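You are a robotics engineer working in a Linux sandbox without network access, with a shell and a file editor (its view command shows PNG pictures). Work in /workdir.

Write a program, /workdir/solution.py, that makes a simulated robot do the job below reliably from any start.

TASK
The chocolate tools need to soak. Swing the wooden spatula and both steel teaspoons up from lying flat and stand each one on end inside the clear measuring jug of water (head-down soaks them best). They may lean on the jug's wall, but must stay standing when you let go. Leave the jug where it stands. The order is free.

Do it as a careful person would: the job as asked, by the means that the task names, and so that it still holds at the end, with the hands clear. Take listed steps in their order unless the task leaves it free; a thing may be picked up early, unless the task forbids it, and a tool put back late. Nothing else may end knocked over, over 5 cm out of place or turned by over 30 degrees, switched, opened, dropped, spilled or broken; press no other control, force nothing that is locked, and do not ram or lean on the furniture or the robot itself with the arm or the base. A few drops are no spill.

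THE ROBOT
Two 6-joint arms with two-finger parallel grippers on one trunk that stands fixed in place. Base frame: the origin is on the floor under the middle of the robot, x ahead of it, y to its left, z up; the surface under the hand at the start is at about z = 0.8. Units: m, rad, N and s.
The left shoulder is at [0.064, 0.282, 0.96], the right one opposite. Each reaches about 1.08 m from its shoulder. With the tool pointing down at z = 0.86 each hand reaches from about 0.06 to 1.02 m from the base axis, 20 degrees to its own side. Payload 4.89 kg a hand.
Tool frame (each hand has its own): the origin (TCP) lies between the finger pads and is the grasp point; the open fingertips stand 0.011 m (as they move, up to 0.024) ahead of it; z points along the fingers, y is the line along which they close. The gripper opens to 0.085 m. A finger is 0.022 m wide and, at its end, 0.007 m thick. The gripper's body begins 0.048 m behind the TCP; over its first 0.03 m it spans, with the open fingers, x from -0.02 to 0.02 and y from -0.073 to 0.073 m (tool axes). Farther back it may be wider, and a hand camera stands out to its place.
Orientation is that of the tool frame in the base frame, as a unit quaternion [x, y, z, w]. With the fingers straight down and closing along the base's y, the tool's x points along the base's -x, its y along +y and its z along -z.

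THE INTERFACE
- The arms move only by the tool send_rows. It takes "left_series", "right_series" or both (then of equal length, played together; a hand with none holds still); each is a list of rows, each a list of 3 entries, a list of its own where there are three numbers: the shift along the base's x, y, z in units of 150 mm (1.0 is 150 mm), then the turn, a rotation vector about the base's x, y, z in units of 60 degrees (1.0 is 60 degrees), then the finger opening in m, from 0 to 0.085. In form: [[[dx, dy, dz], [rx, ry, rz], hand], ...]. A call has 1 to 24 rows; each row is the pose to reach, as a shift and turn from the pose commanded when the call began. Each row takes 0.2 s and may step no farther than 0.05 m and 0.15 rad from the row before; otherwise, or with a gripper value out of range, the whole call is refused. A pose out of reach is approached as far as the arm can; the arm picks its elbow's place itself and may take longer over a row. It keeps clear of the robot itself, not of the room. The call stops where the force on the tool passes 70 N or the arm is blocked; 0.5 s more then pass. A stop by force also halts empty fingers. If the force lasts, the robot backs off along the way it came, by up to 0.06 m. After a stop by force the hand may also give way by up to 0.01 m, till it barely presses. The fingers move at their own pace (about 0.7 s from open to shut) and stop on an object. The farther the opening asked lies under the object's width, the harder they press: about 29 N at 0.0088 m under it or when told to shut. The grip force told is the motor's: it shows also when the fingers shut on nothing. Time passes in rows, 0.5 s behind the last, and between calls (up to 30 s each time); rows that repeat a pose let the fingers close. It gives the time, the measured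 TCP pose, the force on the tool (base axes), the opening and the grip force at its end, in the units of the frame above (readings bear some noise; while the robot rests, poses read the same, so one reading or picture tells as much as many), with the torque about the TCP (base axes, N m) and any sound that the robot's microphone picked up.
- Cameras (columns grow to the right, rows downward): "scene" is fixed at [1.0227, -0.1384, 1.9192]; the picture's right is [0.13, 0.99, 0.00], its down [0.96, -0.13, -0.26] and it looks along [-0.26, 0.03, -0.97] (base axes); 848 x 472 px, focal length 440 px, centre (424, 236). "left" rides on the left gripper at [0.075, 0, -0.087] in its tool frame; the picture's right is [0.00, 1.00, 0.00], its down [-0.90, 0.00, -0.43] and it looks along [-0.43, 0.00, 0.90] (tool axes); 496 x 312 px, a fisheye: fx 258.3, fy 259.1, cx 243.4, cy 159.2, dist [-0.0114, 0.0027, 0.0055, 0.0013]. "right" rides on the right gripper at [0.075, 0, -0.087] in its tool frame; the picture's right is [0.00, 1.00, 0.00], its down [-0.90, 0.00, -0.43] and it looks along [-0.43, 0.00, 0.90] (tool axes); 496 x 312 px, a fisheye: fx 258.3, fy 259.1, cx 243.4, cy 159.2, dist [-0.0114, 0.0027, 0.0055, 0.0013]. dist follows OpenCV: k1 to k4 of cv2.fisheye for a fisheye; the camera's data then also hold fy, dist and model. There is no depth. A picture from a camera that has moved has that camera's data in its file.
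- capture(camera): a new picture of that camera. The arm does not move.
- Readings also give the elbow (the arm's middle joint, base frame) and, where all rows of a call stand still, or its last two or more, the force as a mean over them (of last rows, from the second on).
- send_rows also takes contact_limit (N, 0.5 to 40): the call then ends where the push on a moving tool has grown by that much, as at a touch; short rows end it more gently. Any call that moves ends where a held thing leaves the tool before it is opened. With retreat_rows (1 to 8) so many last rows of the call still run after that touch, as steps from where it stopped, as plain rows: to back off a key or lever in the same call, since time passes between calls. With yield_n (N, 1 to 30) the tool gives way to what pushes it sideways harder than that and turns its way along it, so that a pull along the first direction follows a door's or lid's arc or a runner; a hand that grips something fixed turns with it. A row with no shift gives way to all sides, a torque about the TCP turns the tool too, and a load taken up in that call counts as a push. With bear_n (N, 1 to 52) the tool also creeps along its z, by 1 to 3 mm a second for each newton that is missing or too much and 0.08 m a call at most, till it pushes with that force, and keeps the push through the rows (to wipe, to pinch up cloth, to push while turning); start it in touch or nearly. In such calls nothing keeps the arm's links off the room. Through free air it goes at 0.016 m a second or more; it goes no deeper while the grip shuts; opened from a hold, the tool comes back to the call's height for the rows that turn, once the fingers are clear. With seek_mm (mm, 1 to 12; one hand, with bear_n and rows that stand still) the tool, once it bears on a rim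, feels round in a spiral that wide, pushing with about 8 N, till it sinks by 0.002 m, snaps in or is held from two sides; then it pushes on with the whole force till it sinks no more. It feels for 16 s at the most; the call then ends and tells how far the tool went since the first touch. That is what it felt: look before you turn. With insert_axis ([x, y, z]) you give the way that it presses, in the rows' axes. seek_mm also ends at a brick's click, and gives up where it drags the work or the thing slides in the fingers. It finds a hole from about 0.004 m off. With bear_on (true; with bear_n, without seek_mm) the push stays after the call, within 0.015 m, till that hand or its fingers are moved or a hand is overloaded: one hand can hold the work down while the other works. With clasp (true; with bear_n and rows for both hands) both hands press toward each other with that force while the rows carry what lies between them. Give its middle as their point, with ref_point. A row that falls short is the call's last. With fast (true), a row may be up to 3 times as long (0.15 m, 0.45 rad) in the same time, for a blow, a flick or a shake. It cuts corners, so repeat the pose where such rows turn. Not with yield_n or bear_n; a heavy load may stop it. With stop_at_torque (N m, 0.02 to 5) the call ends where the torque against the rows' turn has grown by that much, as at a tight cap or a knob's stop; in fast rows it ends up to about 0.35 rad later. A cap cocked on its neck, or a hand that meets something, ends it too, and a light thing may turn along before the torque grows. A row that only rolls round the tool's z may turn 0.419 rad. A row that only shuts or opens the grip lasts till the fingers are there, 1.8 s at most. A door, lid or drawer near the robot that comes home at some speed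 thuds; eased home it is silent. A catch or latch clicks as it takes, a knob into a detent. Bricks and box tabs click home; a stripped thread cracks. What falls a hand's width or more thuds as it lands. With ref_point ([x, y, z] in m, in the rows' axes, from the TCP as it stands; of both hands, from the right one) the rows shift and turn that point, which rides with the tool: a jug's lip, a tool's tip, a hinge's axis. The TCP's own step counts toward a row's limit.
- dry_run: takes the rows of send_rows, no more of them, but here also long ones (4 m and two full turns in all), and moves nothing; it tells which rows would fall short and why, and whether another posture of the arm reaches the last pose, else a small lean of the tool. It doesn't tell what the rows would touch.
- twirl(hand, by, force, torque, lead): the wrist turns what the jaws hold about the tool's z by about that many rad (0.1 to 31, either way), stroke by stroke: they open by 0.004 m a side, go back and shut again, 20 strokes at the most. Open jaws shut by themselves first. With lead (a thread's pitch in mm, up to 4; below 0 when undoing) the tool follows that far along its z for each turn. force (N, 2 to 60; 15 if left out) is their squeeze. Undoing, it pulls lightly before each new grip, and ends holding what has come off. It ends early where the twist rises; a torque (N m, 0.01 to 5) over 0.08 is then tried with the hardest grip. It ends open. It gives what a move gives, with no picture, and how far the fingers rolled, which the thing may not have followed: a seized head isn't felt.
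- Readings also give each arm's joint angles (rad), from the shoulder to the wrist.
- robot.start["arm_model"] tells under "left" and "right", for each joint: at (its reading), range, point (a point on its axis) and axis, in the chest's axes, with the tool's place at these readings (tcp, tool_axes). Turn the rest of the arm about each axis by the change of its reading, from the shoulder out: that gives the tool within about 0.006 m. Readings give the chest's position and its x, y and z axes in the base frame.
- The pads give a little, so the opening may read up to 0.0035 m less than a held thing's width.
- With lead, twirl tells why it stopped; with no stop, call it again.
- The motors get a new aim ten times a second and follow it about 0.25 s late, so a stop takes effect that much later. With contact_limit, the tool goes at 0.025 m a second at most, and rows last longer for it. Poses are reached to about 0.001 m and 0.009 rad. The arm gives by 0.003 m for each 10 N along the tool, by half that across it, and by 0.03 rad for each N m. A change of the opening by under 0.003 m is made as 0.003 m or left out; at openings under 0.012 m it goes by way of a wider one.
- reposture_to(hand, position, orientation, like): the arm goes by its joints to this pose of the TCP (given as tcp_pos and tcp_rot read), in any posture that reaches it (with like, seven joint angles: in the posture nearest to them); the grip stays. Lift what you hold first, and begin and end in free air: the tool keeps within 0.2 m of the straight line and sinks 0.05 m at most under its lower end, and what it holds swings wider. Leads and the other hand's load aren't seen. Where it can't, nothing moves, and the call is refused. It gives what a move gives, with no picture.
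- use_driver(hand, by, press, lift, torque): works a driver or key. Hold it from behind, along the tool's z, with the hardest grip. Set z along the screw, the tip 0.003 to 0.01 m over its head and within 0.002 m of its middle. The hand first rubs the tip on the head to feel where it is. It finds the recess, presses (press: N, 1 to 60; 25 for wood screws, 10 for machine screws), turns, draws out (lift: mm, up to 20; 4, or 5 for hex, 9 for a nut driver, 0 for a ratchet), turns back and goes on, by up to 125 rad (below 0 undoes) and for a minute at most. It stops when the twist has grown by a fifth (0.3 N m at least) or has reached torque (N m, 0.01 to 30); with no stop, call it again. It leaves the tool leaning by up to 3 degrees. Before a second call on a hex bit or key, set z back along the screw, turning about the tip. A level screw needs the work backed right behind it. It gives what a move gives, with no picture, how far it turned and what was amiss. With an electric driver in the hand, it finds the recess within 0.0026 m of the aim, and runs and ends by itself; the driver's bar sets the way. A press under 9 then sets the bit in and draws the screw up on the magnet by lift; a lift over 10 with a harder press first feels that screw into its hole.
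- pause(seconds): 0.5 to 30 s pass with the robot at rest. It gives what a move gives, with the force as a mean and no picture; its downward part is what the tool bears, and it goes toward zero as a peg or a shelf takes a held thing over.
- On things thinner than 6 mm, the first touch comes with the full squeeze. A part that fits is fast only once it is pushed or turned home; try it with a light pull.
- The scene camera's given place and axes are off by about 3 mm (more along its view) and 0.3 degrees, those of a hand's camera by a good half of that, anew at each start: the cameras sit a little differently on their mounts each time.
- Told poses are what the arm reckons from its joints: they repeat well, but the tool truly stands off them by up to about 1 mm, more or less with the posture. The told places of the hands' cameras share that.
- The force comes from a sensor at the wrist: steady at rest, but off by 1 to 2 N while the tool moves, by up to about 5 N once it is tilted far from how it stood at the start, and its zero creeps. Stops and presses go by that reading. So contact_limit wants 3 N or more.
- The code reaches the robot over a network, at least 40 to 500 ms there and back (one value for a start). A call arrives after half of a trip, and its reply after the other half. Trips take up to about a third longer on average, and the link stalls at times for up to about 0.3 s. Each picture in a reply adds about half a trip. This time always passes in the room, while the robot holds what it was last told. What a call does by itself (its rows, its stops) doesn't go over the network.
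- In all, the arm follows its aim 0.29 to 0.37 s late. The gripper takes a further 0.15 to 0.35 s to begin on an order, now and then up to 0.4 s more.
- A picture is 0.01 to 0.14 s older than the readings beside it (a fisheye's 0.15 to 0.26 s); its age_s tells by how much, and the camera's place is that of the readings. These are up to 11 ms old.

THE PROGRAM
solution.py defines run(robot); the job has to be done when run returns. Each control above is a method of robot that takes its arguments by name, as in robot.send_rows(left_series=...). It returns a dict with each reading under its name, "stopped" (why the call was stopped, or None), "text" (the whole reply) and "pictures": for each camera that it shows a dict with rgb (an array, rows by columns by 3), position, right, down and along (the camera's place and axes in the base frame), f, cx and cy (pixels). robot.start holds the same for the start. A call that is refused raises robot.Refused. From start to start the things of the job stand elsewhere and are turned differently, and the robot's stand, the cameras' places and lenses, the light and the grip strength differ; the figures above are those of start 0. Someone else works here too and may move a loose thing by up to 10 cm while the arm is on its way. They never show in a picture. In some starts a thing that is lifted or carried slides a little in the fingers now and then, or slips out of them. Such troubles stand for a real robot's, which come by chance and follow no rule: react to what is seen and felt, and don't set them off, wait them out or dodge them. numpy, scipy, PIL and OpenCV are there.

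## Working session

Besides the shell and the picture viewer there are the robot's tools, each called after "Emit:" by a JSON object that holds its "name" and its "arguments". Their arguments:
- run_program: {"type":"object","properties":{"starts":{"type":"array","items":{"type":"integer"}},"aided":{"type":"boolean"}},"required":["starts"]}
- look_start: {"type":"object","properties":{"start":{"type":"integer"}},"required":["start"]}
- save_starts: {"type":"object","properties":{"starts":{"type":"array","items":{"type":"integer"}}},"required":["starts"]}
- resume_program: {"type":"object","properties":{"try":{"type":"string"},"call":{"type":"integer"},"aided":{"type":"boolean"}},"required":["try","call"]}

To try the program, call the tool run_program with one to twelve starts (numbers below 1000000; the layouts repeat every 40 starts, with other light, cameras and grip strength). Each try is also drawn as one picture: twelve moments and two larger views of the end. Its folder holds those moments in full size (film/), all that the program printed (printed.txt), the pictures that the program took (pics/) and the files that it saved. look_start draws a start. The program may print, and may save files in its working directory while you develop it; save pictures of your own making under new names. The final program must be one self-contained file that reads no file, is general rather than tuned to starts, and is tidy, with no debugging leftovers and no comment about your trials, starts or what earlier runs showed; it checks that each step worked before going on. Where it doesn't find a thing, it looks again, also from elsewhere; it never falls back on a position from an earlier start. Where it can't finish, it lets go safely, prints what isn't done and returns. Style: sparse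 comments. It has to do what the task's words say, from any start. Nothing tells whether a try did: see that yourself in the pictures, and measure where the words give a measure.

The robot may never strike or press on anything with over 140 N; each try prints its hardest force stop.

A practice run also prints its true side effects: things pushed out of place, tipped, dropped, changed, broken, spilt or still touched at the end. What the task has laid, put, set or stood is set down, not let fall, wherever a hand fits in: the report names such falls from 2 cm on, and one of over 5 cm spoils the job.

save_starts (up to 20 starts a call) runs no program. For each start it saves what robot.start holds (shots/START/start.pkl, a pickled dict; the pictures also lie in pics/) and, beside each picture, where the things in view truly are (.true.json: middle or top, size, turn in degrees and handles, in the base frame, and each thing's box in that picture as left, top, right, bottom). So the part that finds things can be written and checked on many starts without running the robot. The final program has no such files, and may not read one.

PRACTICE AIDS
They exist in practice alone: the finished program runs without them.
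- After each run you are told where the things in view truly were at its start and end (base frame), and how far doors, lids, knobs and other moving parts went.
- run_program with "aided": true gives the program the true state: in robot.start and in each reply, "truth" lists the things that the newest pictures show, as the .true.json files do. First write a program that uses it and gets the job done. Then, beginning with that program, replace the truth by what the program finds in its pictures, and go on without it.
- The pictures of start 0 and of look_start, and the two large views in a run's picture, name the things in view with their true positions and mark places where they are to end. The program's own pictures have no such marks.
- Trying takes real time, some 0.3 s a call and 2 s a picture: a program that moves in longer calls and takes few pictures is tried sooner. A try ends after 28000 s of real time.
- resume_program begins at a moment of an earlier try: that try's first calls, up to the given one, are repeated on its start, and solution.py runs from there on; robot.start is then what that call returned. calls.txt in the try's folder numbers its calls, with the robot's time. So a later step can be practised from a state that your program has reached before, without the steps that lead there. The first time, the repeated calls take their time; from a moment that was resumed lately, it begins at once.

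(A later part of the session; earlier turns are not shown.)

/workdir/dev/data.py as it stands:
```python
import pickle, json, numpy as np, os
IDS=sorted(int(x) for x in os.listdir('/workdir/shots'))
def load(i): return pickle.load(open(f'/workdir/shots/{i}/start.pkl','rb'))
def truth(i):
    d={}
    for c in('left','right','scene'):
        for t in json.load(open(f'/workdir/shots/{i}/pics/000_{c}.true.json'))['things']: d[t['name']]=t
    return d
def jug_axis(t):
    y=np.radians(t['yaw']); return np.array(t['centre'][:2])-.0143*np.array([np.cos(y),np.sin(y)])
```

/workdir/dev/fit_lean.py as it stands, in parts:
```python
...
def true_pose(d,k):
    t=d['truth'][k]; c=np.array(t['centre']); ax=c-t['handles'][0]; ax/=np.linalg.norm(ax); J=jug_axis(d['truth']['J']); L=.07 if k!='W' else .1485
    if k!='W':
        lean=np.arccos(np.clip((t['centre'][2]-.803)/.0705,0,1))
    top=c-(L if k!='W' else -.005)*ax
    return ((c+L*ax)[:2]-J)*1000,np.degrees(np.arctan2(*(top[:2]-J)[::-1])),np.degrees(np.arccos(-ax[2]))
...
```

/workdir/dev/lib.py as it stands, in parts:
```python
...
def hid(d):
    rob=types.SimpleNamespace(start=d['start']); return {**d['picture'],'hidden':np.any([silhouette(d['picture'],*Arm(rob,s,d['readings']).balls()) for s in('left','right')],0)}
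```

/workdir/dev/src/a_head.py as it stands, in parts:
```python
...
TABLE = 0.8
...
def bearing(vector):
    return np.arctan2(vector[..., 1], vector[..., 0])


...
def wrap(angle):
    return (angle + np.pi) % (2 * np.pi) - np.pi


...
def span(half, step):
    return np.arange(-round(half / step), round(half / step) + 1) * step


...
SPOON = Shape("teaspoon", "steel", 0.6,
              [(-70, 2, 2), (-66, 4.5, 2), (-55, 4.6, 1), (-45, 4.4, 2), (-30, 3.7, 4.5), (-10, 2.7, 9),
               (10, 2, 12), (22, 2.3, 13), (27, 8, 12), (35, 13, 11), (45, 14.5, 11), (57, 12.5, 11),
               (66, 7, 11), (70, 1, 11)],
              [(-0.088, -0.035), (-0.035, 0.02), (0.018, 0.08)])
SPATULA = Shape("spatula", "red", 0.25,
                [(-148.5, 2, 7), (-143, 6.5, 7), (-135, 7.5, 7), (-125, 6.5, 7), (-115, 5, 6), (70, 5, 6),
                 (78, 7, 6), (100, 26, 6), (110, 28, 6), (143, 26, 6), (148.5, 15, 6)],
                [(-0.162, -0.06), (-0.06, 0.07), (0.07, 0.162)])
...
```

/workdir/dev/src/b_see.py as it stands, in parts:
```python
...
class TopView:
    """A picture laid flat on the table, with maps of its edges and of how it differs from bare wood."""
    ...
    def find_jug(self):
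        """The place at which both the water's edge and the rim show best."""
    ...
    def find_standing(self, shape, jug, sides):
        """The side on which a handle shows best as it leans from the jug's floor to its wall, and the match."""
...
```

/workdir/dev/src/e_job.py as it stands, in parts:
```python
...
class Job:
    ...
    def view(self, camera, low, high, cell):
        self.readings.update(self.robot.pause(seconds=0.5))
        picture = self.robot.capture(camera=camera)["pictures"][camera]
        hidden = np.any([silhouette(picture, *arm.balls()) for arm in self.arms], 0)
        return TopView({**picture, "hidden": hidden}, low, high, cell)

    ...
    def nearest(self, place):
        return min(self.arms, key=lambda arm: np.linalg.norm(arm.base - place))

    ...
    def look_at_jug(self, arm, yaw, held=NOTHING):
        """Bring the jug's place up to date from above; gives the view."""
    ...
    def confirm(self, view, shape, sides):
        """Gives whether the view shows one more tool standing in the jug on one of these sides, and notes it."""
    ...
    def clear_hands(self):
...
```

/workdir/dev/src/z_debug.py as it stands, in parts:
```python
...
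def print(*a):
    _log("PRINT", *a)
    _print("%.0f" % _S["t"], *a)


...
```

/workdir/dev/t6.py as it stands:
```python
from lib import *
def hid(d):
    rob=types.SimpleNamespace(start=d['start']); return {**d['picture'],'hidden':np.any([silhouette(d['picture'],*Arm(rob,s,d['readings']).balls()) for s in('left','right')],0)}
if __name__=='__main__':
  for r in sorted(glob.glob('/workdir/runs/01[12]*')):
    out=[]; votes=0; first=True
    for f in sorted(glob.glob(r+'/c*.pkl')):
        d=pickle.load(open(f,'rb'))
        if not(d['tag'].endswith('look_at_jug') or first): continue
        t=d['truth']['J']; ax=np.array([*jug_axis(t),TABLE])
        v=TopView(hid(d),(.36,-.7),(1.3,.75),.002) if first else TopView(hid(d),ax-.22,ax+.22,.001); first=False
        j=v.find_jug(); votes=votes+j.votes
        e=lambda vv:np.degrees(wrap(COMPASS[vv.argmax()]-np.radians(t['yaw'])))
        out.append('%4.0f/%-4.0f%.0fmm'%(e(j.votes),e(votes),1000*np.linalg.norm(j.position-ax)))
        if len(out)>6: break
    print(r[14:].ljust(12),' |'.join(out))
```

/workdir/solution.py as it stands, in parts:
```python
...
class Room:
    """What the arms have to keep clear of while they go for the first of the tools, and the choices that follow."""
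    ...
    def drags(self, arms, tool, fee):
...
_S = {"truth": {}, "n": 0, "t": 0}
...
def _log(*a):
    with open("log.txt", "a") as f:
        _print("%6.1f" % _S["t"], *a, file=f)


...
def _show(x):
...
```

```bash
cd /workdir; cat dev/src/e_job.py dev/src/z_debug.py; cat dev/t9.py; cat dev/lib.py; cat dev/story.py
```

```text
# ---------------------------------------------------------------- the job

LIKELY = {SPOON: 0.55, SPATULA: 0.43}
SURE = {SPOON: 0.48, SPATULA: 0.42}
JUG_SURE, WATER_SURE, STANDS_SURE = 0.22, 0.12, 0.35
ROLLED_GAP = 0.0042
REACH = 1.12
SWEEP = grid((0.78, 0.95), (-0.3, 0.0, 0.3), (TABLE,))
NOTHING = np.empty((0, 3))


class Job:
    def __init__(self, robot):
        self.robot, self.readings = robot, dict(robot.start)
        self.troubles = (Interrupted, robot.Refused)
        self.arms = [Arm(robot, side, self.readings) for side in ("left", "right")]
        self.standing, self.misses = [], []
        self.room = self.jug_in_scene = self.taken = None
        self.rolls = self.vain_searches = 0

    @property
    def todo(self):
        done = Counter(tool.shape for tool in self.standing if tool.seen)
        return list((Counter([SPOON, SPOON, SPATULA]) - done).elements())

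    def view(self, camera, low, high, cell):
        self.readings.update(self.robot.pause(seconds=0.5))
        picture = self.robot.capture(camera=camera)["pictures"][camera]
        hidden = np.any([silhouette(picture, *arm.balls()) for arm in self.arms], 0)
        return TopView({**picture, "hidden": hidden}, low, high, cell)

    def close_view(self, arm, middle, half):
        return self.view(arm.side, middle - half, middle + half, 0.001)

    def nearest(self, place):
        return min(self.arms, key=lambda arm: np.linalg.norm(arm.base - place))

    def go(self, arm, position, axes, held=NOTHING):
        for other in self.arms:
            if other is not arm:
                self.park(other)
        goal = arm.solve(position, axes)
        if not np.isfinite(arm.strain(goal)):
            raise Interrupted(f"the {arm.side} hand cannot reach {position.round(2)}")
        opening = 0.0 if len(held) else WIDE
        arm.follow(self.room.route(arm, goal, np.vstack([hand_points(opening, 0.02), held])), opening)

    def park(self, arm):
        if np.abs(arm.joints - arm.home).max() > 0.1 and not arm.holds:
            arm.follow(self.room.route(arm, arm.home, hand_points(WIDE, 0.02)), WIDE)

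    def overlook(self, place, half):
        """A view of a stretch of the table from a hand's camera high above it."""
        arm = self.nearest(place)
        inward = bearing(arm.base - place)
        self.go(arm, place + 0.13 * heading(inward) + 0.34 * UP, tool_axes(inward, 0.0))
        return self.close_view(arm, place, half)

    def sweep(self):
        for place in SWEEP:
            with suppress(Interrupted):
                yield self.overlook(place, 0.3)

    def find_jug(self, scene):
        """Settle where the jug stands, unless the scene camera shows it unmoved."""
        in_scene = scene.find_jug()
        if self.jug_in_scene and apart(in_scene, self.jug_in_scene) < 0.005:
            return
        self.room = Room(scene, in_scene, self.standing)
        for guess in chain([in_scene], (view.find_jug() for view in self.sweep())):
            if guess.score > JUG_SURE:
                self.room, arm = Room(scene, guess, self.standing), self.nearest(guess.position)
                with suppress(Interrupted):
                    self.look_at_jug(arm, bearing(arm.base - guess.position))
                    self.jug_in_scene = in_scene
                    return
        raise Interrupted("the jug is nowhere to be seen")

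    def look_at_jug(self, arm, yaw, held=NOTHING):
        """Bring the jug's place up to date from above; gives the view."""
        for rank in (0, 2, 4, 0):
            poses, jug = self.room.lookouts(arm, yaw, held), self.room.jug
            if not poses:
                break
            self.go(arm, *poses[rank % len(poses)], held)
            view = self.close_view(arm, jug.position, 0.22)
            seen = view.find_jug()
            if seen.score > JUG_SURE + 0.5 * apart(seen, jug):
                self.room.jug = Jug(seen.position, jug.yaw)
                if apart(seen, jug) < 0.025:
                    return view
        self.jug_in_scene = None
        raise Interrupted("the jug is not where it seemed")

    def candidates(self, view, shape, least):
        """What may be a tool that still lies on the table, the likeliest first."""
        def merit(tool):
            return tool.score - 0.12 * sum(apart(tool, miss) < 0.03 for miss in self.misses)

        found = [tool for tool in view.find_tools(shape)
                 if merit(tool) > least and not view.behind(self.room.jug, tool.position, 0.055)
                 and np.linalg.norm(self.nearest(tool.position).base - tool.position) < REACH]
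        return sorted(found, key=merit, reverse=True)[:self.todo.count(shape)]

    def survey(self):
        """The tool to take next: a teaspoon while one is left, as the spatula would stand in the hand's way."""
        scene = self.view("scene", (0.36, -0.7), (1.3, 0.75), 0.002)
        self.find_jug(scene)
        in_scene = {shape: self.candidates(scene, shape, LIKELY[shape]) for shape in dict.fromkeys(self.todo)}
        for shape, likely in in_scene.items():
            for found in chain([likely], (self.candidates(view, shape, SURE[shape]) for view in self.sweep())):
                if found:
                    others = [tool for tool in chain(*in_scene.values()) if tool is not found[0]]
                    self.room = Room(scene, self.room.jug, self.standing, [found[0], *others])
                    return found[0]
        self.vain_searches += 1
        for shape in in_scene:
            self.recount(shape)
        raise Interrupted("no tool in sight on the table")

    def spot_again(self, view, tool):
        """The tool as a close view shows it; the farther it has moved, the better it has to match."""
        best = max(view.find_tools(tool.shape, 30), key=lambda seen: seen.score - apart(seen, tool))
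        return best if best.score - min(apart(best, tool), 0.1) > SURE[tool.shape] else None

    def hover_over(self, tool, patience):
        """Bring a hand over a tool; gives the pick, the tool as seen from there, and where to move it first."""
        for _ in range(5):
            pick, spot = self.room.plan(self.arms, tool, patience)
            if pick is None:
                break
            position, axes = pick.pose(tool)
            self.go(pick.arm, position + pick.grip.hover(axes), axes)
            half = tool.shape.end + 0.13
            seen = self.spot_again(self.close_view(pick.arm, tool.position, half), tool)
            if seen and self.still_fits(pick, tool, seen):
                return pick, seen, spot
            if not seen:
                seen = self.spot_again(self.overlook(tool.position, half), tool)
                if not seen:
                    break
                pick.arm.failures[pick.grip] += apart(seen, tool) < 0.02
            tool = seen
        self.misses.append(tool)
        raise Interrupted(f"no {tool.shape.name} to take hold of at {tool.position.round(2)}")

    def still_fits(self, pick, planned, seen):
        cost = self.room.reach_down(pick.arm, pick.grip, seen.position[None], np.array([seen.yaw]), pick.skew)[0]
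        return apart(planned, seen) < 0.025 and abs(wrap(planned.yaw - seen.yaw)) < 0.2 and cost < pick.cost + 1

    def drag(self, pick, tool, spot):
        arm, shift = pick.arm, spot.position - tool.position
        position, axes = pick.pose(tool)
        position = position - 0.004 * unit(shift)
        arm.failures[pick.grip] += 1
        arm.move(position + 0.05 * UP, axes, 0.0)
        arm.move(position + 0.03 * UP)
        if arm.feel(position - 0.006 * UP, 0.002):
            arm.feel(arm.position + shift, 0.004, 15)
        arm.move(arm.position + 0.04 * UP)

    def pick_up(self, pick, tool):
        arm, grip = pick.arm, pick.grip
        position, axes = pick.pose(tool)
        arm.move(position + 0.05 * UP, axes, grip.opening(pick.skew))
        touch = position + (fingertip(0.01) - fingertip(arm.opening)) * axes[:, 2]
        arm.move(touch + 0.025 * UP, axes)
        on_table = arm.feel(touch - 0.008 * UP, 0.002) and arm.position[2] < touch[2] + 0.004
        if on_table:
            arm.move(arm.position + 0.0005 * UP)
            arm.pinch()
        self.taken = grip, position, axes
        if not arm.holds:
            arm.failures[grip] += 1
            raise Interrupted(f"missed the {tool.shape.name}" if on_table else "the fingers did not meet the table")
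        arm.move(arm.position + 0.03 * UP, step=0.012)
        arm.move(position + 0.1 * UP, step=0.025)
        if not arm.holds:
            raise Interrupted(f"lost the {tool.shape.name}")

    def lay_down(self, arm, grip, position, axes):
        self.go(arm, position + grip.hover(axes), axes, grip.held())
        arm.move(position + 0.03 * UP)
        self.set_down(arm, position - 0.006 * UP)

    def set_down(self, arm, lowest):
        arm.feel(lowest, 0.002)
        arm.move(arm.position + 0.001 * UP)
        arm.grip(0.034)
        arm.move(arm.position + 0.04 * UP)

    def check_hold(self, arm, shape):
        """A teaspoon that has rolled onto its faces between the pads would topple when let go."""
        if not arm.holds:
            raise Interrupted(f"lost the {shape.name}")
        if arm.gap < ROLLED_GAP and self.rolls < 12:
            self.rolls += 1
            raise Interrupted(f"the {shape.name} has rolled in the fingers")

    def put_in(self, arm, taken):
        grip, blocked = taken, []
        for _ in range(4):
            self.check_hold(arm, grip.shape)
            stand = self.room.stand(arm, grip, blocked)
            if stand:
                yaw = stand.side + np.pi * (stand.axes[:, 0] @ heading(stand.side) < 0)
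                picture = self.look_at_jug(arm, yaw, grip.held()).picture
                self.check_hold(arm, grip.shape)
                grip = taken.as_seen(picture, arm.position, arm.axes)
                stand = self.room.stand(arm, grip, blocked)
            if not stand:
                break
            self.go(arm, stand.position + ABOVE_JUG, stand.axes, grip.held())
            self.check_hold(arm, grip.shape)
            if self.lower(arm, stand):
                self.check_hold(arm, grip.shape)
                return self.let_go(arm, stand)
            blocked.append(stand)
            arm.move(stand.position + ABOVE_JUG, step=0.015)
        raise Interrupted(f"the {grip.shape.name} does not get down to the jug's floor")

    def lower(self, arm, stand):
        """Lower the held tool; gives whether it now rests on the floor with the jug's water round it."""
        if arm.feel(stand.position + 0.016 * UP, 0.02) or not arm.feel(stand.position - 0.014 * UP, 0.0013, 3):
            return False
        place = self.room.jug.position
        _, water = climb(self.close_view(arm, place, 0.2).water_match, place[:2], (0.005, 0.005), 4)
        return arm.position[2] < stand.position[2] + 0.013 and water > WATER_SURE

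    def let_go(self, arm, stand):
        arm.move(arm.position + 0.0005 * UP)
        arm.grip(0.016 if stand.shape is SPOON else 0.045)
        self.standing.append(Standing(stand.shape, stand.side, seen=False))
        if stand.shape is SPOON:
            arm.move(arm.position + 0.03 * (UP - stand.axes[:, 2]), step=0.012)
            arm.move(arm.position + 0.06 * UP)
            view = self.look_at_jug(arm, stand.side + np.pi)
        else:
            away = -heading(stand.side) * np.sign(heading(stand.side) @ stand.axes[:, 2])
            arm.move(arm.position + 0.09 * away + 0.05 * UP, step=0.02)
            view = self.close_view(arm, self.room.jug.position, 0.3)
        if not self.confirm(view, stand.shape, stand.side + span(0.4, 0.02)):
            self.recount(stand.shape)

    def confirm(self, view, shape, sides):
        """Gives whether the view shows one more tool standing in the jug on one of these sides, and notes it."""
        for other in self.standing:
            sides = sides[np.abs(wrap(sides - other.side)) >= 0.35 * other.seen]
        side, match = view.find_standing(shape, self.room.jug, sides) if len(sides) else (0, 0)
        if match > STANDS_SURE:
            self.standing[:] = [other for other in self.standing if other.seen or other.shape is not shape]
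            self.standing.append(Standing(shape, side, seen=True))
        return match > STANDS_SURE

    def recount(self, shape):
        """Look into the jug from up to three sides for a tool that is not accounted for."""
        self.clear_hands()
        arm = self.nearest(self.room.jug.position)
        for turn in (0, 1.6, -1.6):
            view = self.look_at_jug(arm, bearing(arm.base - self.room.jug.position) + turn)
            if self.confirm(view, shape, span(np.pi, 0.02)):
                return

    def stand_next(self):
        tool = self.survey()
        for patience in (0.9, 2.0, 4.0, 8.0):
            pick, tool, spot = self.hover_over(tool, patience)
            if isinstance(pick.grip, Press):
                return self.drag(pick, tool, spot)
            self.pick_up(pick, tool)
            if spot is None:
                return self.put_in(pick.arm, pick.grip)
            self.lay_down(pick.arm, pick.grip, *pick.grip.pose(spot.position, level_axes(spot.yaw)))
            tool = spot

    def withdraw(self, arm):
        """Rise clear of the table and the jug, lay a tool that is still held back where it was, and park."""
        if arm.opening == 0 and not arm.holds:
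            arm.grip(0.016)
        points = np.vstack([hand_points(arm.opening, 0.02), self.taken[0].held() if arm.holds else NOTHING])
        points = carried(arm.position, arm.axes, points)
        near_jug = np.linalg.norm((points - self.room.jug.position)[:, :2], axis=1) < RIM_RADIUS
        rise = (np.where(near_jug, JUG_RIM, CLUTTER_TOP) + 0.02 - points[:, 2]).max()
        if rise > 0:
            arm.line(arm.position + rise * UP, step=0.015)
        if arm.holds:
            self.lay_down(arm, *self.taken)
        self.park(arm)

    def clear_hands(self):
        for arm, tries_left in product(self.arms, (2, 1, 0)):
            try:
                self.withdraw(arm)
            except self.troubles as trouble:
                print("Backing off:", trouble)
                with suppress(*self.troubles):
                    if arm.holds and not tries_left:
                        self.set_down(arm, np.array([*arm.position[:2], TABLE]))
                    arm.line(arm.position + 0.05 * UP, step=0.02)

    def run(self):
        for _ in range(40):
            try:
                self.stand_next()
            except self.troubles as trouble:
                print("Trying again:", trouble)
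            self.clear_hands()
            if not self.todo or self.vain_searches == 4:
                break
        if self.todo:
            print("Not seen standing in the jug:", ", ".join(shape.name for shape in self.todo))
        else:
            print("The spatula and both teaspoons stand in the jug.")


def run(robot):
    Job(robot).run()


import pickle as _pickle, sys as _sys, time as _time
_S = {"truth": {}, "n": 0, "t": 0}
_NAMES = {"teaspoon": "R", "stirring spoon": "L", "wooden spatula": "W", "measuring jug": "J"}


def _log(*a):
    with open("log.txt", "a") as f:
        _print("%6.1f" % _S["t"], *a, file=f)


def _note(r):
    _S["t"] = r.get("time", _S["t"])
    for t in r.get("truth") or []:
        k = _NAMES.get(t["name"])
        if k:
            _S["truth"][k] = t


def _stack():
    f, names = _sys._getframe(2), []
    while f:
        if isinstance(f.f_locals.get("self"), Job) and not f.f_code.co_name.startswith("<"):
            names.append(f.f_code.co_name)
        f = f.f_back
    return "/".join(n for n in names[::-1] if n not in ("run", "stand_next", "wrapper", "view", "close_view"))


class _Robot:
    def __init__(self, robot):
        self._r, self.start, self.Refused = robot, robot.start, robot.Refused
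        self._last = dict(robot.start)
        _note(robot.start)

    def send_rows(self, **k):
        side = "left" if "left_series" in k else "right"
        try:
            r = self._r.send_rows(**k)
        except self.Refused as e:
            _log("REFUSED", e)
            raise
        _note(r)
        self._last = r
        _log("  rows", _stack(), side[0], len(k[side + "_series"]), r[side + "_tcp_pos"], "gap", r[side + "_finger_gap"],
             "F", r[side + "_wrist_force"], "TOUCH" if "tool changed" in (r["stopped"] or "") else (r["stopped"] or "")[:110], "SOUND " + str(r.get("sound")) if r.get("sound") else "")
        return r

    def capture(self, camera):
        r = self._r.capture(camera=camera)
        _note(r)
        _S["n"] += 1
        now = {_NAMES[t["name"]]: t for t in r.get("truth") or [] if t["name"] in _NAMES}
        _pickle.dump(dict(camera=camera, picture=r["pictures"][camera], readings={k: v for k, v in self._last.items() if k not in ("pictures", "truth")},
                          truth=dict(_S["truth"]), now=now, tag=_stack(), extra=_S.get("extra"), start={k: self.start[k] for k in ("arm_model", "chest position")}),
                     open("c%03d.pkl" % _S["n"], "wb"))
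        _log("PIC", _S["n"], camera, _stack(), " ".join("%s%s y%d t%d z%s" % (k, t["centre"], t["yaw"], t["tilt"], t["foot_top_z"]) for k, t in now.items()))
        return r

    def __getattr__(self, name):
        def call(**k):
            r = getattr(self._r, name)(**k)
            _note(r)
            if "time" in r:
                self._last = r
            return r
        return call


def _show(x):
    if isinstance(x, (list, tuple)):
        return "[" + ", ".join(_show(y) for y in x) + "]"
    if isinstance(x, (Lying, Jug)):
        return "%s(%.3f %.3f y%.0f s%.2f)" % (x.shape.name if isinstance(x, Lying) else "jug", *x.position[:2], np.degrees(x.yaw), x.score)
    if isinstance(x, Pick):
        _S["extra"] = (x.arm.side, x.grip.shape.name, x.grip.station, x.grip.tilt, x.grip.reverse)
        return "%s(%s u%.3f tilt%.0f rev%d skew%.0f c%.2f)" % (type(x.grip).__name__, x.arm.side, x.grip.station, np.degrees(x.grip.tilt), x.grip.reverse, np.degrees(x.skew), x.cost)
    if isinstance(x, Stand):
        return "stand(side%.0f %s z%s c%.2f)" % (np.degrees(x.side), x.position.round(4), x.axes[:, 2].round(2), x.cost)
    if isinstance(x, (float, np.floating)):
        return "%.3f" % x
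    if isinstance(x, np.ndarray):
        return str(x.round(3).tolist())
    return type(x).__name__ if isinstance(x, (Grip, Arm)) else str(x)


def _trace(cls, name, cut=None):
    if not hasattr(cls, name):
        return
    plain = getattr(cls, name)

    def wrapper(self, *a, **k):
        t = _time.time()
        out = plain(self, *a, **k)
        if name != "stand" or _sys._getframe(1).f_code.co_name not in ("plan", "finals", "<listcomp>"):
            _log(name.upper(), _show(out[:cut] if cut else out), "%.1fs" % (_time.time() - t))
        return out
    setattr(cls, name, wrapper)


_trace(TopView, "find_tools", 4)
_trace(TopView, "find_jug")
_trace(TopView, "find_slip")
_trace(TopView, "find_standing")
for _n in ("plan", "stand"):
    _trace(Room, _n)
for _n in ("survey", "water", "look_in_jug", "spot_again"):
    _trace(Job, _n)
_print = print


def print(*a):
    _log("PRINT", *a)
    _print("%.0f" % _S["t"], *a)


def run(robot):
    robot = _Robot(robot)
    Job(robot).run()
    robot.capture(camera="scene")
from lib import *
from fit_lean import true_pose
import sys,time
for f in sorted(glob.glob('/workdir/runs/'+sys.argv[1]+'*/c*.pkl')):
    d=pickle.load(open(f,'rb'))
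    if not('let_go' in d['tag'] or d['tag'].endswith('find_jug/look_at_jug')): continue
    shape=SPATULA if d['tag'].endswith('let_go') else SPOON
    ax=np.array([*jug_axis(d['truth']['J']),TABLE]); view=TopView(hid(d),ax-.3,ax+.3,.001)
    jug=view.find_jug() if shape is SPOON else Jug(ax,0)
    ks=[k for k in ('LR' if shape is SPOON else 'W') if d['truth'][k]['centre'][2]>.84 and np.linalg.norm(d['truth'][k]['centre'][:2]-ax[:2])<.08]; tp=[true_pose(d,k) for k in ks]
    sides=span(np.pi,.02); out=[]; t0=time.time()
    for k,t in zip(ks,tp):
        s,m=view.find_standing(shape,jug,np.radians(t[1])+span(.4,.02)); out.append('%s(%4.0f %2.0f) -> %4.0f %.2f'%(k,t[1],t[2],np.degrees(wrap(s)),m))
        sides=sides[np.abs(wrap(sides-s))>.35]
    n=[view.find_standing(sh,jug,sides) for sh in (SPOON,SPATULA)] if shape is SPOON else []
    print(f[14:-4].ljust(17),'null',' '.join('%4.0f %.2f'%(np.degrees(a),b) for a,b in n).ljust(20),' | '.join(out),'%.1fs'%(time.time()-t0))
from data import *
import glob, types
for f in sorted(glob.glob('/workdir/dev/src/[a-y]_*.py')): exec(compile(open(f).read(),f,'exec'))
def truth_things(T):
    t=T['measuring jug']; jug=Jug(np.array([*jug_axis(t),TABLE]),np.radians(t['yaw']))
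    return jug,[Lying(SPOON if 'spoon' in n else SPATULA,np.array([*T[n]['centre'][:2],TABLE]),np.radians(T[n]['yaw'])) for n in ('teaspoon','stirring spoon','wooden spatula')]
def offline(i):
    st=load(i); rob=types.SimpleNamespace(start=st); rd=dict(st); arms=[Arm(rob,s,rd) for s in('left','right')]
    v=TopView({**st['pictures']['scene'],'hidden':np.zeros(st['pictures']['scene']['rgb'].shape[:2],bool)},(.36,-.7),(1.3,.75),.002); jug,tools=truth_things(truth(i))
    return arms,v,jug,tools

def hid(d):
    rob=types.SimpleNamespace(start=d['start']); return {**d['picture'],'hidden':np.any([silhouette(d['picture'],*Arm(rob,s,d['readings']).balls()) for s in('left','right')],0)}
import sys,glob,re
for r in sys.argv[1:]:
  for d in sorted(glob.glob(f'/workdir/runs/{r}*')):
    print('=====',d)
    for l in open(d+'/log.txt'):
        l=l.rstrip()
        if ' PLAN ' in l or 'PRINT' in l or ' WATER ' in l or 'FIND_SLIP' in l or 'FIND_STANDING' in l or ' drag ' in l or 'LOOK_IN' in l: print(l[:150])
        elif 'rows' in l and (re.search(r'pinch . 1 .* gap 0\.0(0|1[0-4])',l) or 'left the tool' in l or '/lower' in l): print(re.sub(r' F \[.*?\]','',l)[:110])
        elif 'PIC' in l and ('put_in' in l or ' scene  ' in l):
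            p=l.split(); print(' '.join(p[:3]),p[4][-18:],' '.join('%s(%s y%s t%s %s)'%m for m in re.findall(r'([LRW])\[(.*?)\] y(\S+) t(\S+) z\[(.*?)\]',l) if float(m[4].split(',')[1])>.83))
```

```bash
cd /workdir/dev; export OMP_NUM_THREADS=1 OPENBLAS_NUM_THREADS=1
cat > t10.py <<'E'
from lib import *
from fit_lean import true_pose
import sys,time
for f in sorted(glob.glob('/workdir/runs/'+sys.argv[1]+'*/c*.pkl')):
    d=pickle.load(open(f,'rb'))
    if not(d['tag'].endswith('let_go/look_at_jug') or d['tag'].endswith('find_jug/look_at_jug')): continue
    shape=SPOON
    ax=np.array([*jug_axis(d['truth']['J']),TABLE]); view=TopView(hid(d),ax-.3,ax+.3,.001)
    jug=view.find_jug()
    ks=[k for k in 'LR' if d['truth'][k]['centre'][2]>.84 and np.linalg.norm(d['truth'][k]['centre'][:2]-ax[:2])<.08]; tp=[true_pose(d,k) for k in ks]
    sides=bearing(jug.position-view.camera)+span(1.0,.02); out=[]; t0=time.time()
    for k,t in zip(ks,tp):
        s,m=view.find_standing(shape,jug,np.radians(t[1])+span(.4,.02)); out.append('%s(%4.0f %2.0f off%4.0f) -> %4.0f %.2f'%(k,t[1],t[2],np.degrees(wrap(np.radians(t[1])-bearing(jug.position-view.camera))),np.degrees(wrap(s)),m))
        sides=sides[np.abs(wrap(sides-s))>.35]
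    n=[view.find_standing(sh,jug,sides) for sh in (SPOON,SPATULA)]
    print(f[14:-4].ljust(17),'null',' '.join('%4.0f %.2f'%(np.degrees(a),b) for a,b in n).ljust(20),' | '.join(out),'%.1fs'%(time.time()-t0))
E
python t10.py 012
```

```text
012_start1/c002   null  -82 0.03  -31 0.05   0.2s
012_start1/c008   null  -38 0.27  -38 0.24  L( -17 12 off   2) ->  -19 0.75 0.2s
012_start1/c015   null  109 0.25  109 0.27  L( -17 12 off-107) ->  -32 0.67 | R(  90 15 off  -0) ->   90 0.74 0.2s
012_start10/c002  null  -19 0.02    7 0.07   0.2s
012_start10/c005  null   65 0.07    5 0.07   0.2s
012_start10/c008  null   69 0.04    8 0.03   0.2s
012_start10/c013  null   64 0.06   48 0.07   0.2s
012_start10/c016  null   57 0.03   50 0.06   0.2s
012_start10/c019  null  -23 0.04    6 0.07   0.2s
012_start10/c022  null   78 0.05    5 0.07   0.2s
012_start10/c025  null   67 0.03    7 0.08   0.2s
012_start10/c046  null   25 0.23   27 0.21  R(  11 13 off  -1) ->    6 0.78 0.2s
012_start10/c062  null  131 0.19  131 0.20  L( 113 13 off   4) ->  111 0.58 | R(  12 14 off -97) ->   -1 0.51 0.2s
012_start11/c002  null  -15 0.02   27 0.05   0.2s
012_start11/c007  null   29 0.31  -10 0.32  R(   9 16 off  -1) ->    9 0.91 0.2s
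012_start11/c012  null  -80 0.34  -77 0.44  L( -95 12 off -34) ->  -99 0.82 | R(   9 16 off  70) ->   11 0.88 0.2s
012_start12/c002  null   79 0.04   41 0.12   0.2s
012_start12/c009  null   42 0.33    3 0.25  R(  23 11 off   2) ->   22 0.89 0.1s
012_start12/c015  null  122 0.29  121 0.23  L( 143 13 off   3) ->  141 0.72 | R(  22 13 off-118) ->    8 0.83 0.2s
012_start13/c002  null   83 0.10   77 0.11   0.2s
012_start13/c007  null   29 0.32   29 0.31  R(   8 12 off  -2) ->    9 0.78 0.2s
012_start13/c012  null  -92 0.23  -92 0.27  L(-112 13 off  -2) -> -111 0.79 | R(   8 12 off 118) ->   19 0.71 0.2s
012_start14/c002  null   -9 0.15   -7 0.17   0.2s
012_start14/c007  null  -60 0.30  -60 0.26  L( -36 13 off   5) ->  -41 0.85 0.2s
012_start14/c023  null   62 0.18   59 0.16  L( -39 13 off-119) ->  -53 0.78 | R(  79  9 off  -1) ->   81 0.61 0.2s
012_start16/c002  null  -20 0.07  -14 0.10   0.2s
012_start16/c008  null  -13 0.18  -12 0.25  R(   9 12 off  -1) ->    7 0.69 0.2s
012_start16/c019  null -137 0.18  -98 0.20  L(-116 13 off  -6) -> -118 0.52 | R(   9 12 off 119) ->   18 0.63 0.2s
012_start19/c002  null   80 0.05   71 0.05   0.2s
012_start19/c011  null  -49 0.31   -7 0.25  L( -31 15 off  -0) ->  -29 0.77 0.1s
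012_start19/c024  null  109 0.25  111 0.22  L( -31 15 off-122) ->  -43 0.75 | R(  89 22 off  -1) ->   89 0.62 0.2s
012_start2/c002   null   89 0.04   41 0.08   0.2s
012_start2/c012   null   44 0.31   44 0.32  R(  25 14 off   4) ->   25 0.78 0.1s
012_start2/c026   null  124 0.32  124 0.30  L( 145 14 off   5) ->  144 0.74 | R(  25 14 off-115) ->   13 0.86 0.2s
012_start4/c002   null  -17 0.04   66 0.05   0.2s
012_start4/c006   null   -8 0.27   -8 0.29  R(  14 13 off   4) ->   12 0.82 0.2s
012_start4/c011   null  -81 0.17  -81 0.18  L( -98 12 off   2) -> -101 0.58 | R(  14 13 off 114) ->   25 0.74 0.2s
012_start6/c002   null  -15 0.03   70 0.05   0.1s
012_start6/c015   null   -8 0.27   32 0.24  R(  11 21 off   1) ->   12 0.79 0.2s
012_start6/c024   null -130 0.19 -130 0.25  L(-111 19 off  -1) -> -111 0.71 | R(  11 21 off 120) ->    9 0.47 0.2s
012_start9/c002   null   62 -0.03   48 0.10  0.2s
012_start9/c009   null   27 0.31   33 0.13  R(   8 15 off  -3) ->    8 0.84 0.2s
012_start9/c015   null  105 0.29  110 0.32  L( 132 16 off  12) ->  129 0.86 | R(   8 15 off-113) ->   -6 0.70 0.2s
```

```bash
cd /workdir/dev; python - <<'E'
p='src/e_job.py'; s=open(p).read()
s=s.replace(""">= 0.35 * other.seen]""",""">= 0.6 * other.seen]""")
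s=s.replace('''        """Look into the jug from up to three sides for a tool that is not accounted for."""
        self.clear_hands()
        arm = self.nearest(self.room.jug.position)
        for turn in (0, 1.6, -1.6):
            view = self.look_at_jug(arm, bearing(arm.base - self.room.jug.position) + turn)
            if self.confirm(view, shape, span(np.pi, 0.02)):
                return
''','''        """Look across the jug from all round for a tool that is not accounted for."""
        self.clear_hands()
        arm = self.nearest(self.room.jug.position)
        for turn in (0, 1.6, -1.6, np.pi):
            view = self.look_at_jug(arm, bearing(arm.base - self.room.jug.position) + turn)
            if self.confirm(view, shape, bearing(self.room.jug.position - view.camera) + span(1.0, 0.02)):
                return
''')
open(p,'w').write(s)
E
cat > src/zz_force.py <<'E'


_plan0 = Room.plan
_drag0 = Job.drag
_S["drags"] = 0
def _plan(self, arms, tool, patience):
    if _S["drags"] < 3:
        o = self.drags(arms, tool, 0)
        if o:
            r = min(o, key=lambda x: x[0])[1:]
            _log("FORCED PLAN", _show(r))
            return r
    return _plan0(self, arms, tool, patience)
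def _drag(self, *a):
    _S["drags"] += 1
    return _drag0(self, *a)
Room.plan = _plan
Job.drag = _drag
E
cat src/[a-z]_*.py src/zz_force.py > ../solution.py; mv src/zz_force.py zz_force.py; python -m py_compile ../solution.py
```

```text
(no output)
```

Emit:
{"name": "run_program", "arguments": {"starts": [0,3,10,15,17,18], "aided": true}}

```text
start 0: the program ran to its end; ended at 551 s after 221 calls; force stops 10, the hardest at 392 N; side effects: measuring jug was pushed out of place; pressed on table with the arm or base; picture: runs/013_start0/film.png
truly, at the start (base frame, m): stirring spoon middle [1.002, 0.149, 0.807], turned -149.0 degrees; measuring jug middle [0.713, -0.133, 0.872], turned 130.0 degrees; teaspoon middle [1.075, -0.215, 0.807], turned 5.0 degrees; wooden spatula middle [0.738, 0.145, 0.806], turned -144.0 degrees
truly, at the end (base frame, m): stirring spoon middle [0.83, 0.221, 0.855], turned -64.0 degrees; measuring jug middle [0.822, 0.229, 0.872], turned 109.0 degrees; teaspoon middle [0.831, 0.212, 0.856], turned -153.0 degrees; wooden spatula middle [0.862, 0.197, 0.93], turned 159.0 degrees
425 Trying again: the left hand did not arrive (out of reach)
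426 Backing off: the left hand did not arrive (stopped in row 2 (left hand): the force on the tool passed its limit at 266 N (the readings are from after the stop); the commanded pose is now the measured one)
436 Backing off: the left hand did not arrive (stopped in row 3 (left hand): the force on the tool passed its limit at 145 N (the readings are from after the stop); the commanded pose is now the measured one)
439 Backing off: the left hand did not arrive (stopped in row 2 (left hand): the force on the tool passed its limit at 244 N (the readings are from after the stop); the commanded pose is now the measured one)
469 Trying again: no spatula to take hold of at [1.15 0.42 0.8 ]
545 Trying again: no tool in sight on the table
550 The spatula and both teaspoons stand in the jug.

start 3: the program ran to its end; ended at 1890 s after 929 calls; force stops 0; side effects: none; picture: runs/013_start3/film.png
truly, at the start (base frame, m): stirring spoon middle [0.85, 0.317, 0.807], turned -54.0 degrees; measuring jug middle [0.746, -0.274, 0.872], turned 82.0 degrees; teaspoon middle [1.05, -0.157, 0.807], turned -33.0 degrees; wooden spatula middle [0.622, 0.422, 0.806], turned -86.0 degrees
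truly, at the end (base frame, m): stirring spoon middle [0.723, -0.317, 0.871], turned 64.0 degrees; measuring jug middle [0.746, -0.274, 0.872], turned 82.0 degrees; teaspoon middle [0.779, -0.289, 0.872], turned -171.0 degrees; wooden spatula middle [0.734, 0.383, 0.806], turned -141.0 degrees
truly, parts that move: ink pad lid turns from 0 (shut) to 178 (open) degrees: 178 at the start, 178 to 178 on the way, 178 at the end
344 Trying again: the jug is not where it seemed
383 Trying again: the fingers did not meet the table
411 Trying again: the jug is not where it seemed
456 Trying again: the jug is not where it seemed
501 Trying again: the jug is not where it seemed
547 Trying again: the jug is not where it seemed
594 Trying again: the jug is not where it seemed
638 Trying again: the jug is not where it seemed
683 Trying again: the jug is not where it seemed
727 Trying again: the jug is not where it seemed
772 Trying again: the jug is not where it seemed
814 Trying again: the jug is not where it seemed
859 Trying again: the jug is not where it seemed
906 Trying again: the jug is not where it seemed
951 Trying again: the jug is not where it seemed
996 Trying again: the jug is not where it seemed
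1042 Trying again: the jug is not where it seemed
1088 Trying again: the jug is not where it seemed
1135 Trying again: the jug is not where it seemed
1183 Trying again: the jug is not where it seemed
1230 Trying again: the jug is not where it seemed
1275 Trying again: the jug is not where it seemed
1321 Trying again: the jug is not where it seemed
1365 Trying again: the jug is not where it seemed
1412 Trying again: the jug is not where it seemed
1458 Trying again: the jug is not where it seemed
1505 Trying again: the jug is not where it seemed
1550 Trying again: the jug is not where it seemed
1595 Trying again: the jug is not where it seemed
1641 Trying again: the jug is not where it seemed
1687 Trying again: the jug is not where it seemed
1734 Trying again: the jug is not where it seemed
1781 Trying again: the jug is not where it seemed
1827 Trying again: the jug is not where it seemed
1875 Trying again: the jug is not where it seemed
1890 Not seen standing in the jug: spatula

start 10: the program ran to its end; ended at 592 s after 263 calls; force stops 0; side effects: none; picture: runs/013_start10/film.png
truly, at the start (base frame, m): stirring spoon middle [1.024, 0.247, 0.807], turned -19.0 degrees; measuring jug middle [0.826, -0.117, 0.872], turned 79.0 degrees; teaspoon middle [1.042, -0.11, 0.807], turned -58.0 degrees; wooden spatula middle [0.759, 0.153, 0.806], turned 22.0 degrees
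truly, at the end (base frame, m): stirring spoon middle [0.849, -0.155, 0.872], turned 140.0 degrees; measuring jug middle [0.826, -0.117, 0.872], turned 79.0 degrees; teaspoon middle [0.827, -0.097, 0.872], turned -105.0 degrees; wooden spatula middle [0.776, -0.15, 0.951], turned 20.0 degrees
175 Trying again: the jug is not where it seemed
263 Trying again: the teaspoon has rolled in the fingers
381 Trying again: no teaspoon to take hold of at [0.75 0.16 0.8 ]
424 Trying again: no teaspoon to take hold of at [0.71 0.14 0.8 ]
588 Trying again: no tool in sight on the table
592 The spatula and both teaspoons stand in the jug.

start 15: the program ran to its end; ended at 435 s after 203 calls; force stops 0; side effects: none; picture: runs/013_start15/film.png
truly, at the start (base frame, m): stirring spoon middle [0.82, 0.155, 0.807], turned -111.0 degrees; measuring jug middle [0.667, -0.16, 0.872], turned 61.0 degrees; teaspoon middle [0.999, -0.157, 0.807], turned -176.0 degrees; wooden spatula middle [0.589, 0.139, 0.806], turned 111.0 degrees
truly, at the end (base frame, m): stirring spoon middle [0.653, -0.207, 0.871], turned 80.0 degrees; measuring jug middle [0.667, -0.16, 0.872], turned 61.0 degrees; teaspoon middle [0.695, -0.166, 0.872], turned -179.0 degrees; wooden spatula middle [0.627, -0.133, 0.95], turned -56.0 degrees
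truly, parts that move: ink pad lid turns from 0 (shut) to 178 (open) degrees: 178 at the start, 178 to 178 on the way, 178 at the end
140 Trying again: the right hand did not arrive (stopped in row 6 (right hand): the held thing left the tool; the commanded pose is now the measured one)
283 Trying again: the left hand did not arrive (stopped in row 3 (left hand): the held thing left the tool; the commanded pose is now the measured one)
376 Trying again: the left hand did not arrive (stopped in row 3 (left hand): the held thing left the tool; the commanded pose is now the measured one)
435 The spatula and both teaspoons stand in the jug.

start 17: the program ran to its end; ended at 404 s after 183 calls; force stops 0; side effects: none; picture: runs/013_start17/film.png
truly, at the start (base frame, m): stirring spoon middle [1.032, 0.199, 0.807], turned 3.0 degrees; measuring jug middle [0.729, -0.281, 0.872], turned 88.0 degrees; teaspoon middle [0.96, -0.191, 0.807], turned -95.0 degrees; wooden spatula middle [0.741, 0.293, 0.806], turned -171.0 degrees
truly, at the end (base frame, m): stirring spoon middle [0.708, -0.264, 0.872], turned -45.0 degrees; measuring jug middle [0.729, -0.281, 0.872], turned 88.0 degrees; teaspoon middle [0.763, -0.298, 0.872], turned 177.0 degrees; wooden spatula middle [0.705, -0.344, 0.95], turned 68.0 degrees
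404 The spatula and both teaspoons stand in the jug.

start 18: the program ran to its end; ended at 393 s after 165 calls; force stops 0; side effects: none; picture: runs/013_start18/film.png
truly, at the start (base frame, m): stirring spoon middle [0.904, 0.18, 0.807], turned 14.0 degrees; measuring jug middle [0.642, -0.118, 0.872], turned 113.0 degrees; teaspoon middle [0.95, -0.096, 0.807], turned 21.0 degrees; wooden spatula middle [0.67, 0.165, 0.806], turned -107.0 degrees
truly, at the end (base frame, m): stirring spoon middle [0.68, -0.147, 0.872], turned 147.0 degrees; measuring jug middle [0.642, -0.118, 0.872], turned 112.0 degrees; teaspoon middle [0.625, -0.159, 0.872], turned 36.0 degrees; wooden spatula middle [0.64, -0.082, 0.95], turned -83.0 degrees
truly, parts that move: ink pad lid turns from 0 (shut) to 178 (open) degrees: 178 at the start, 178 to 178 on the way, 178 at the end
393 The spatula and both teaspoons stand in the jug.
```

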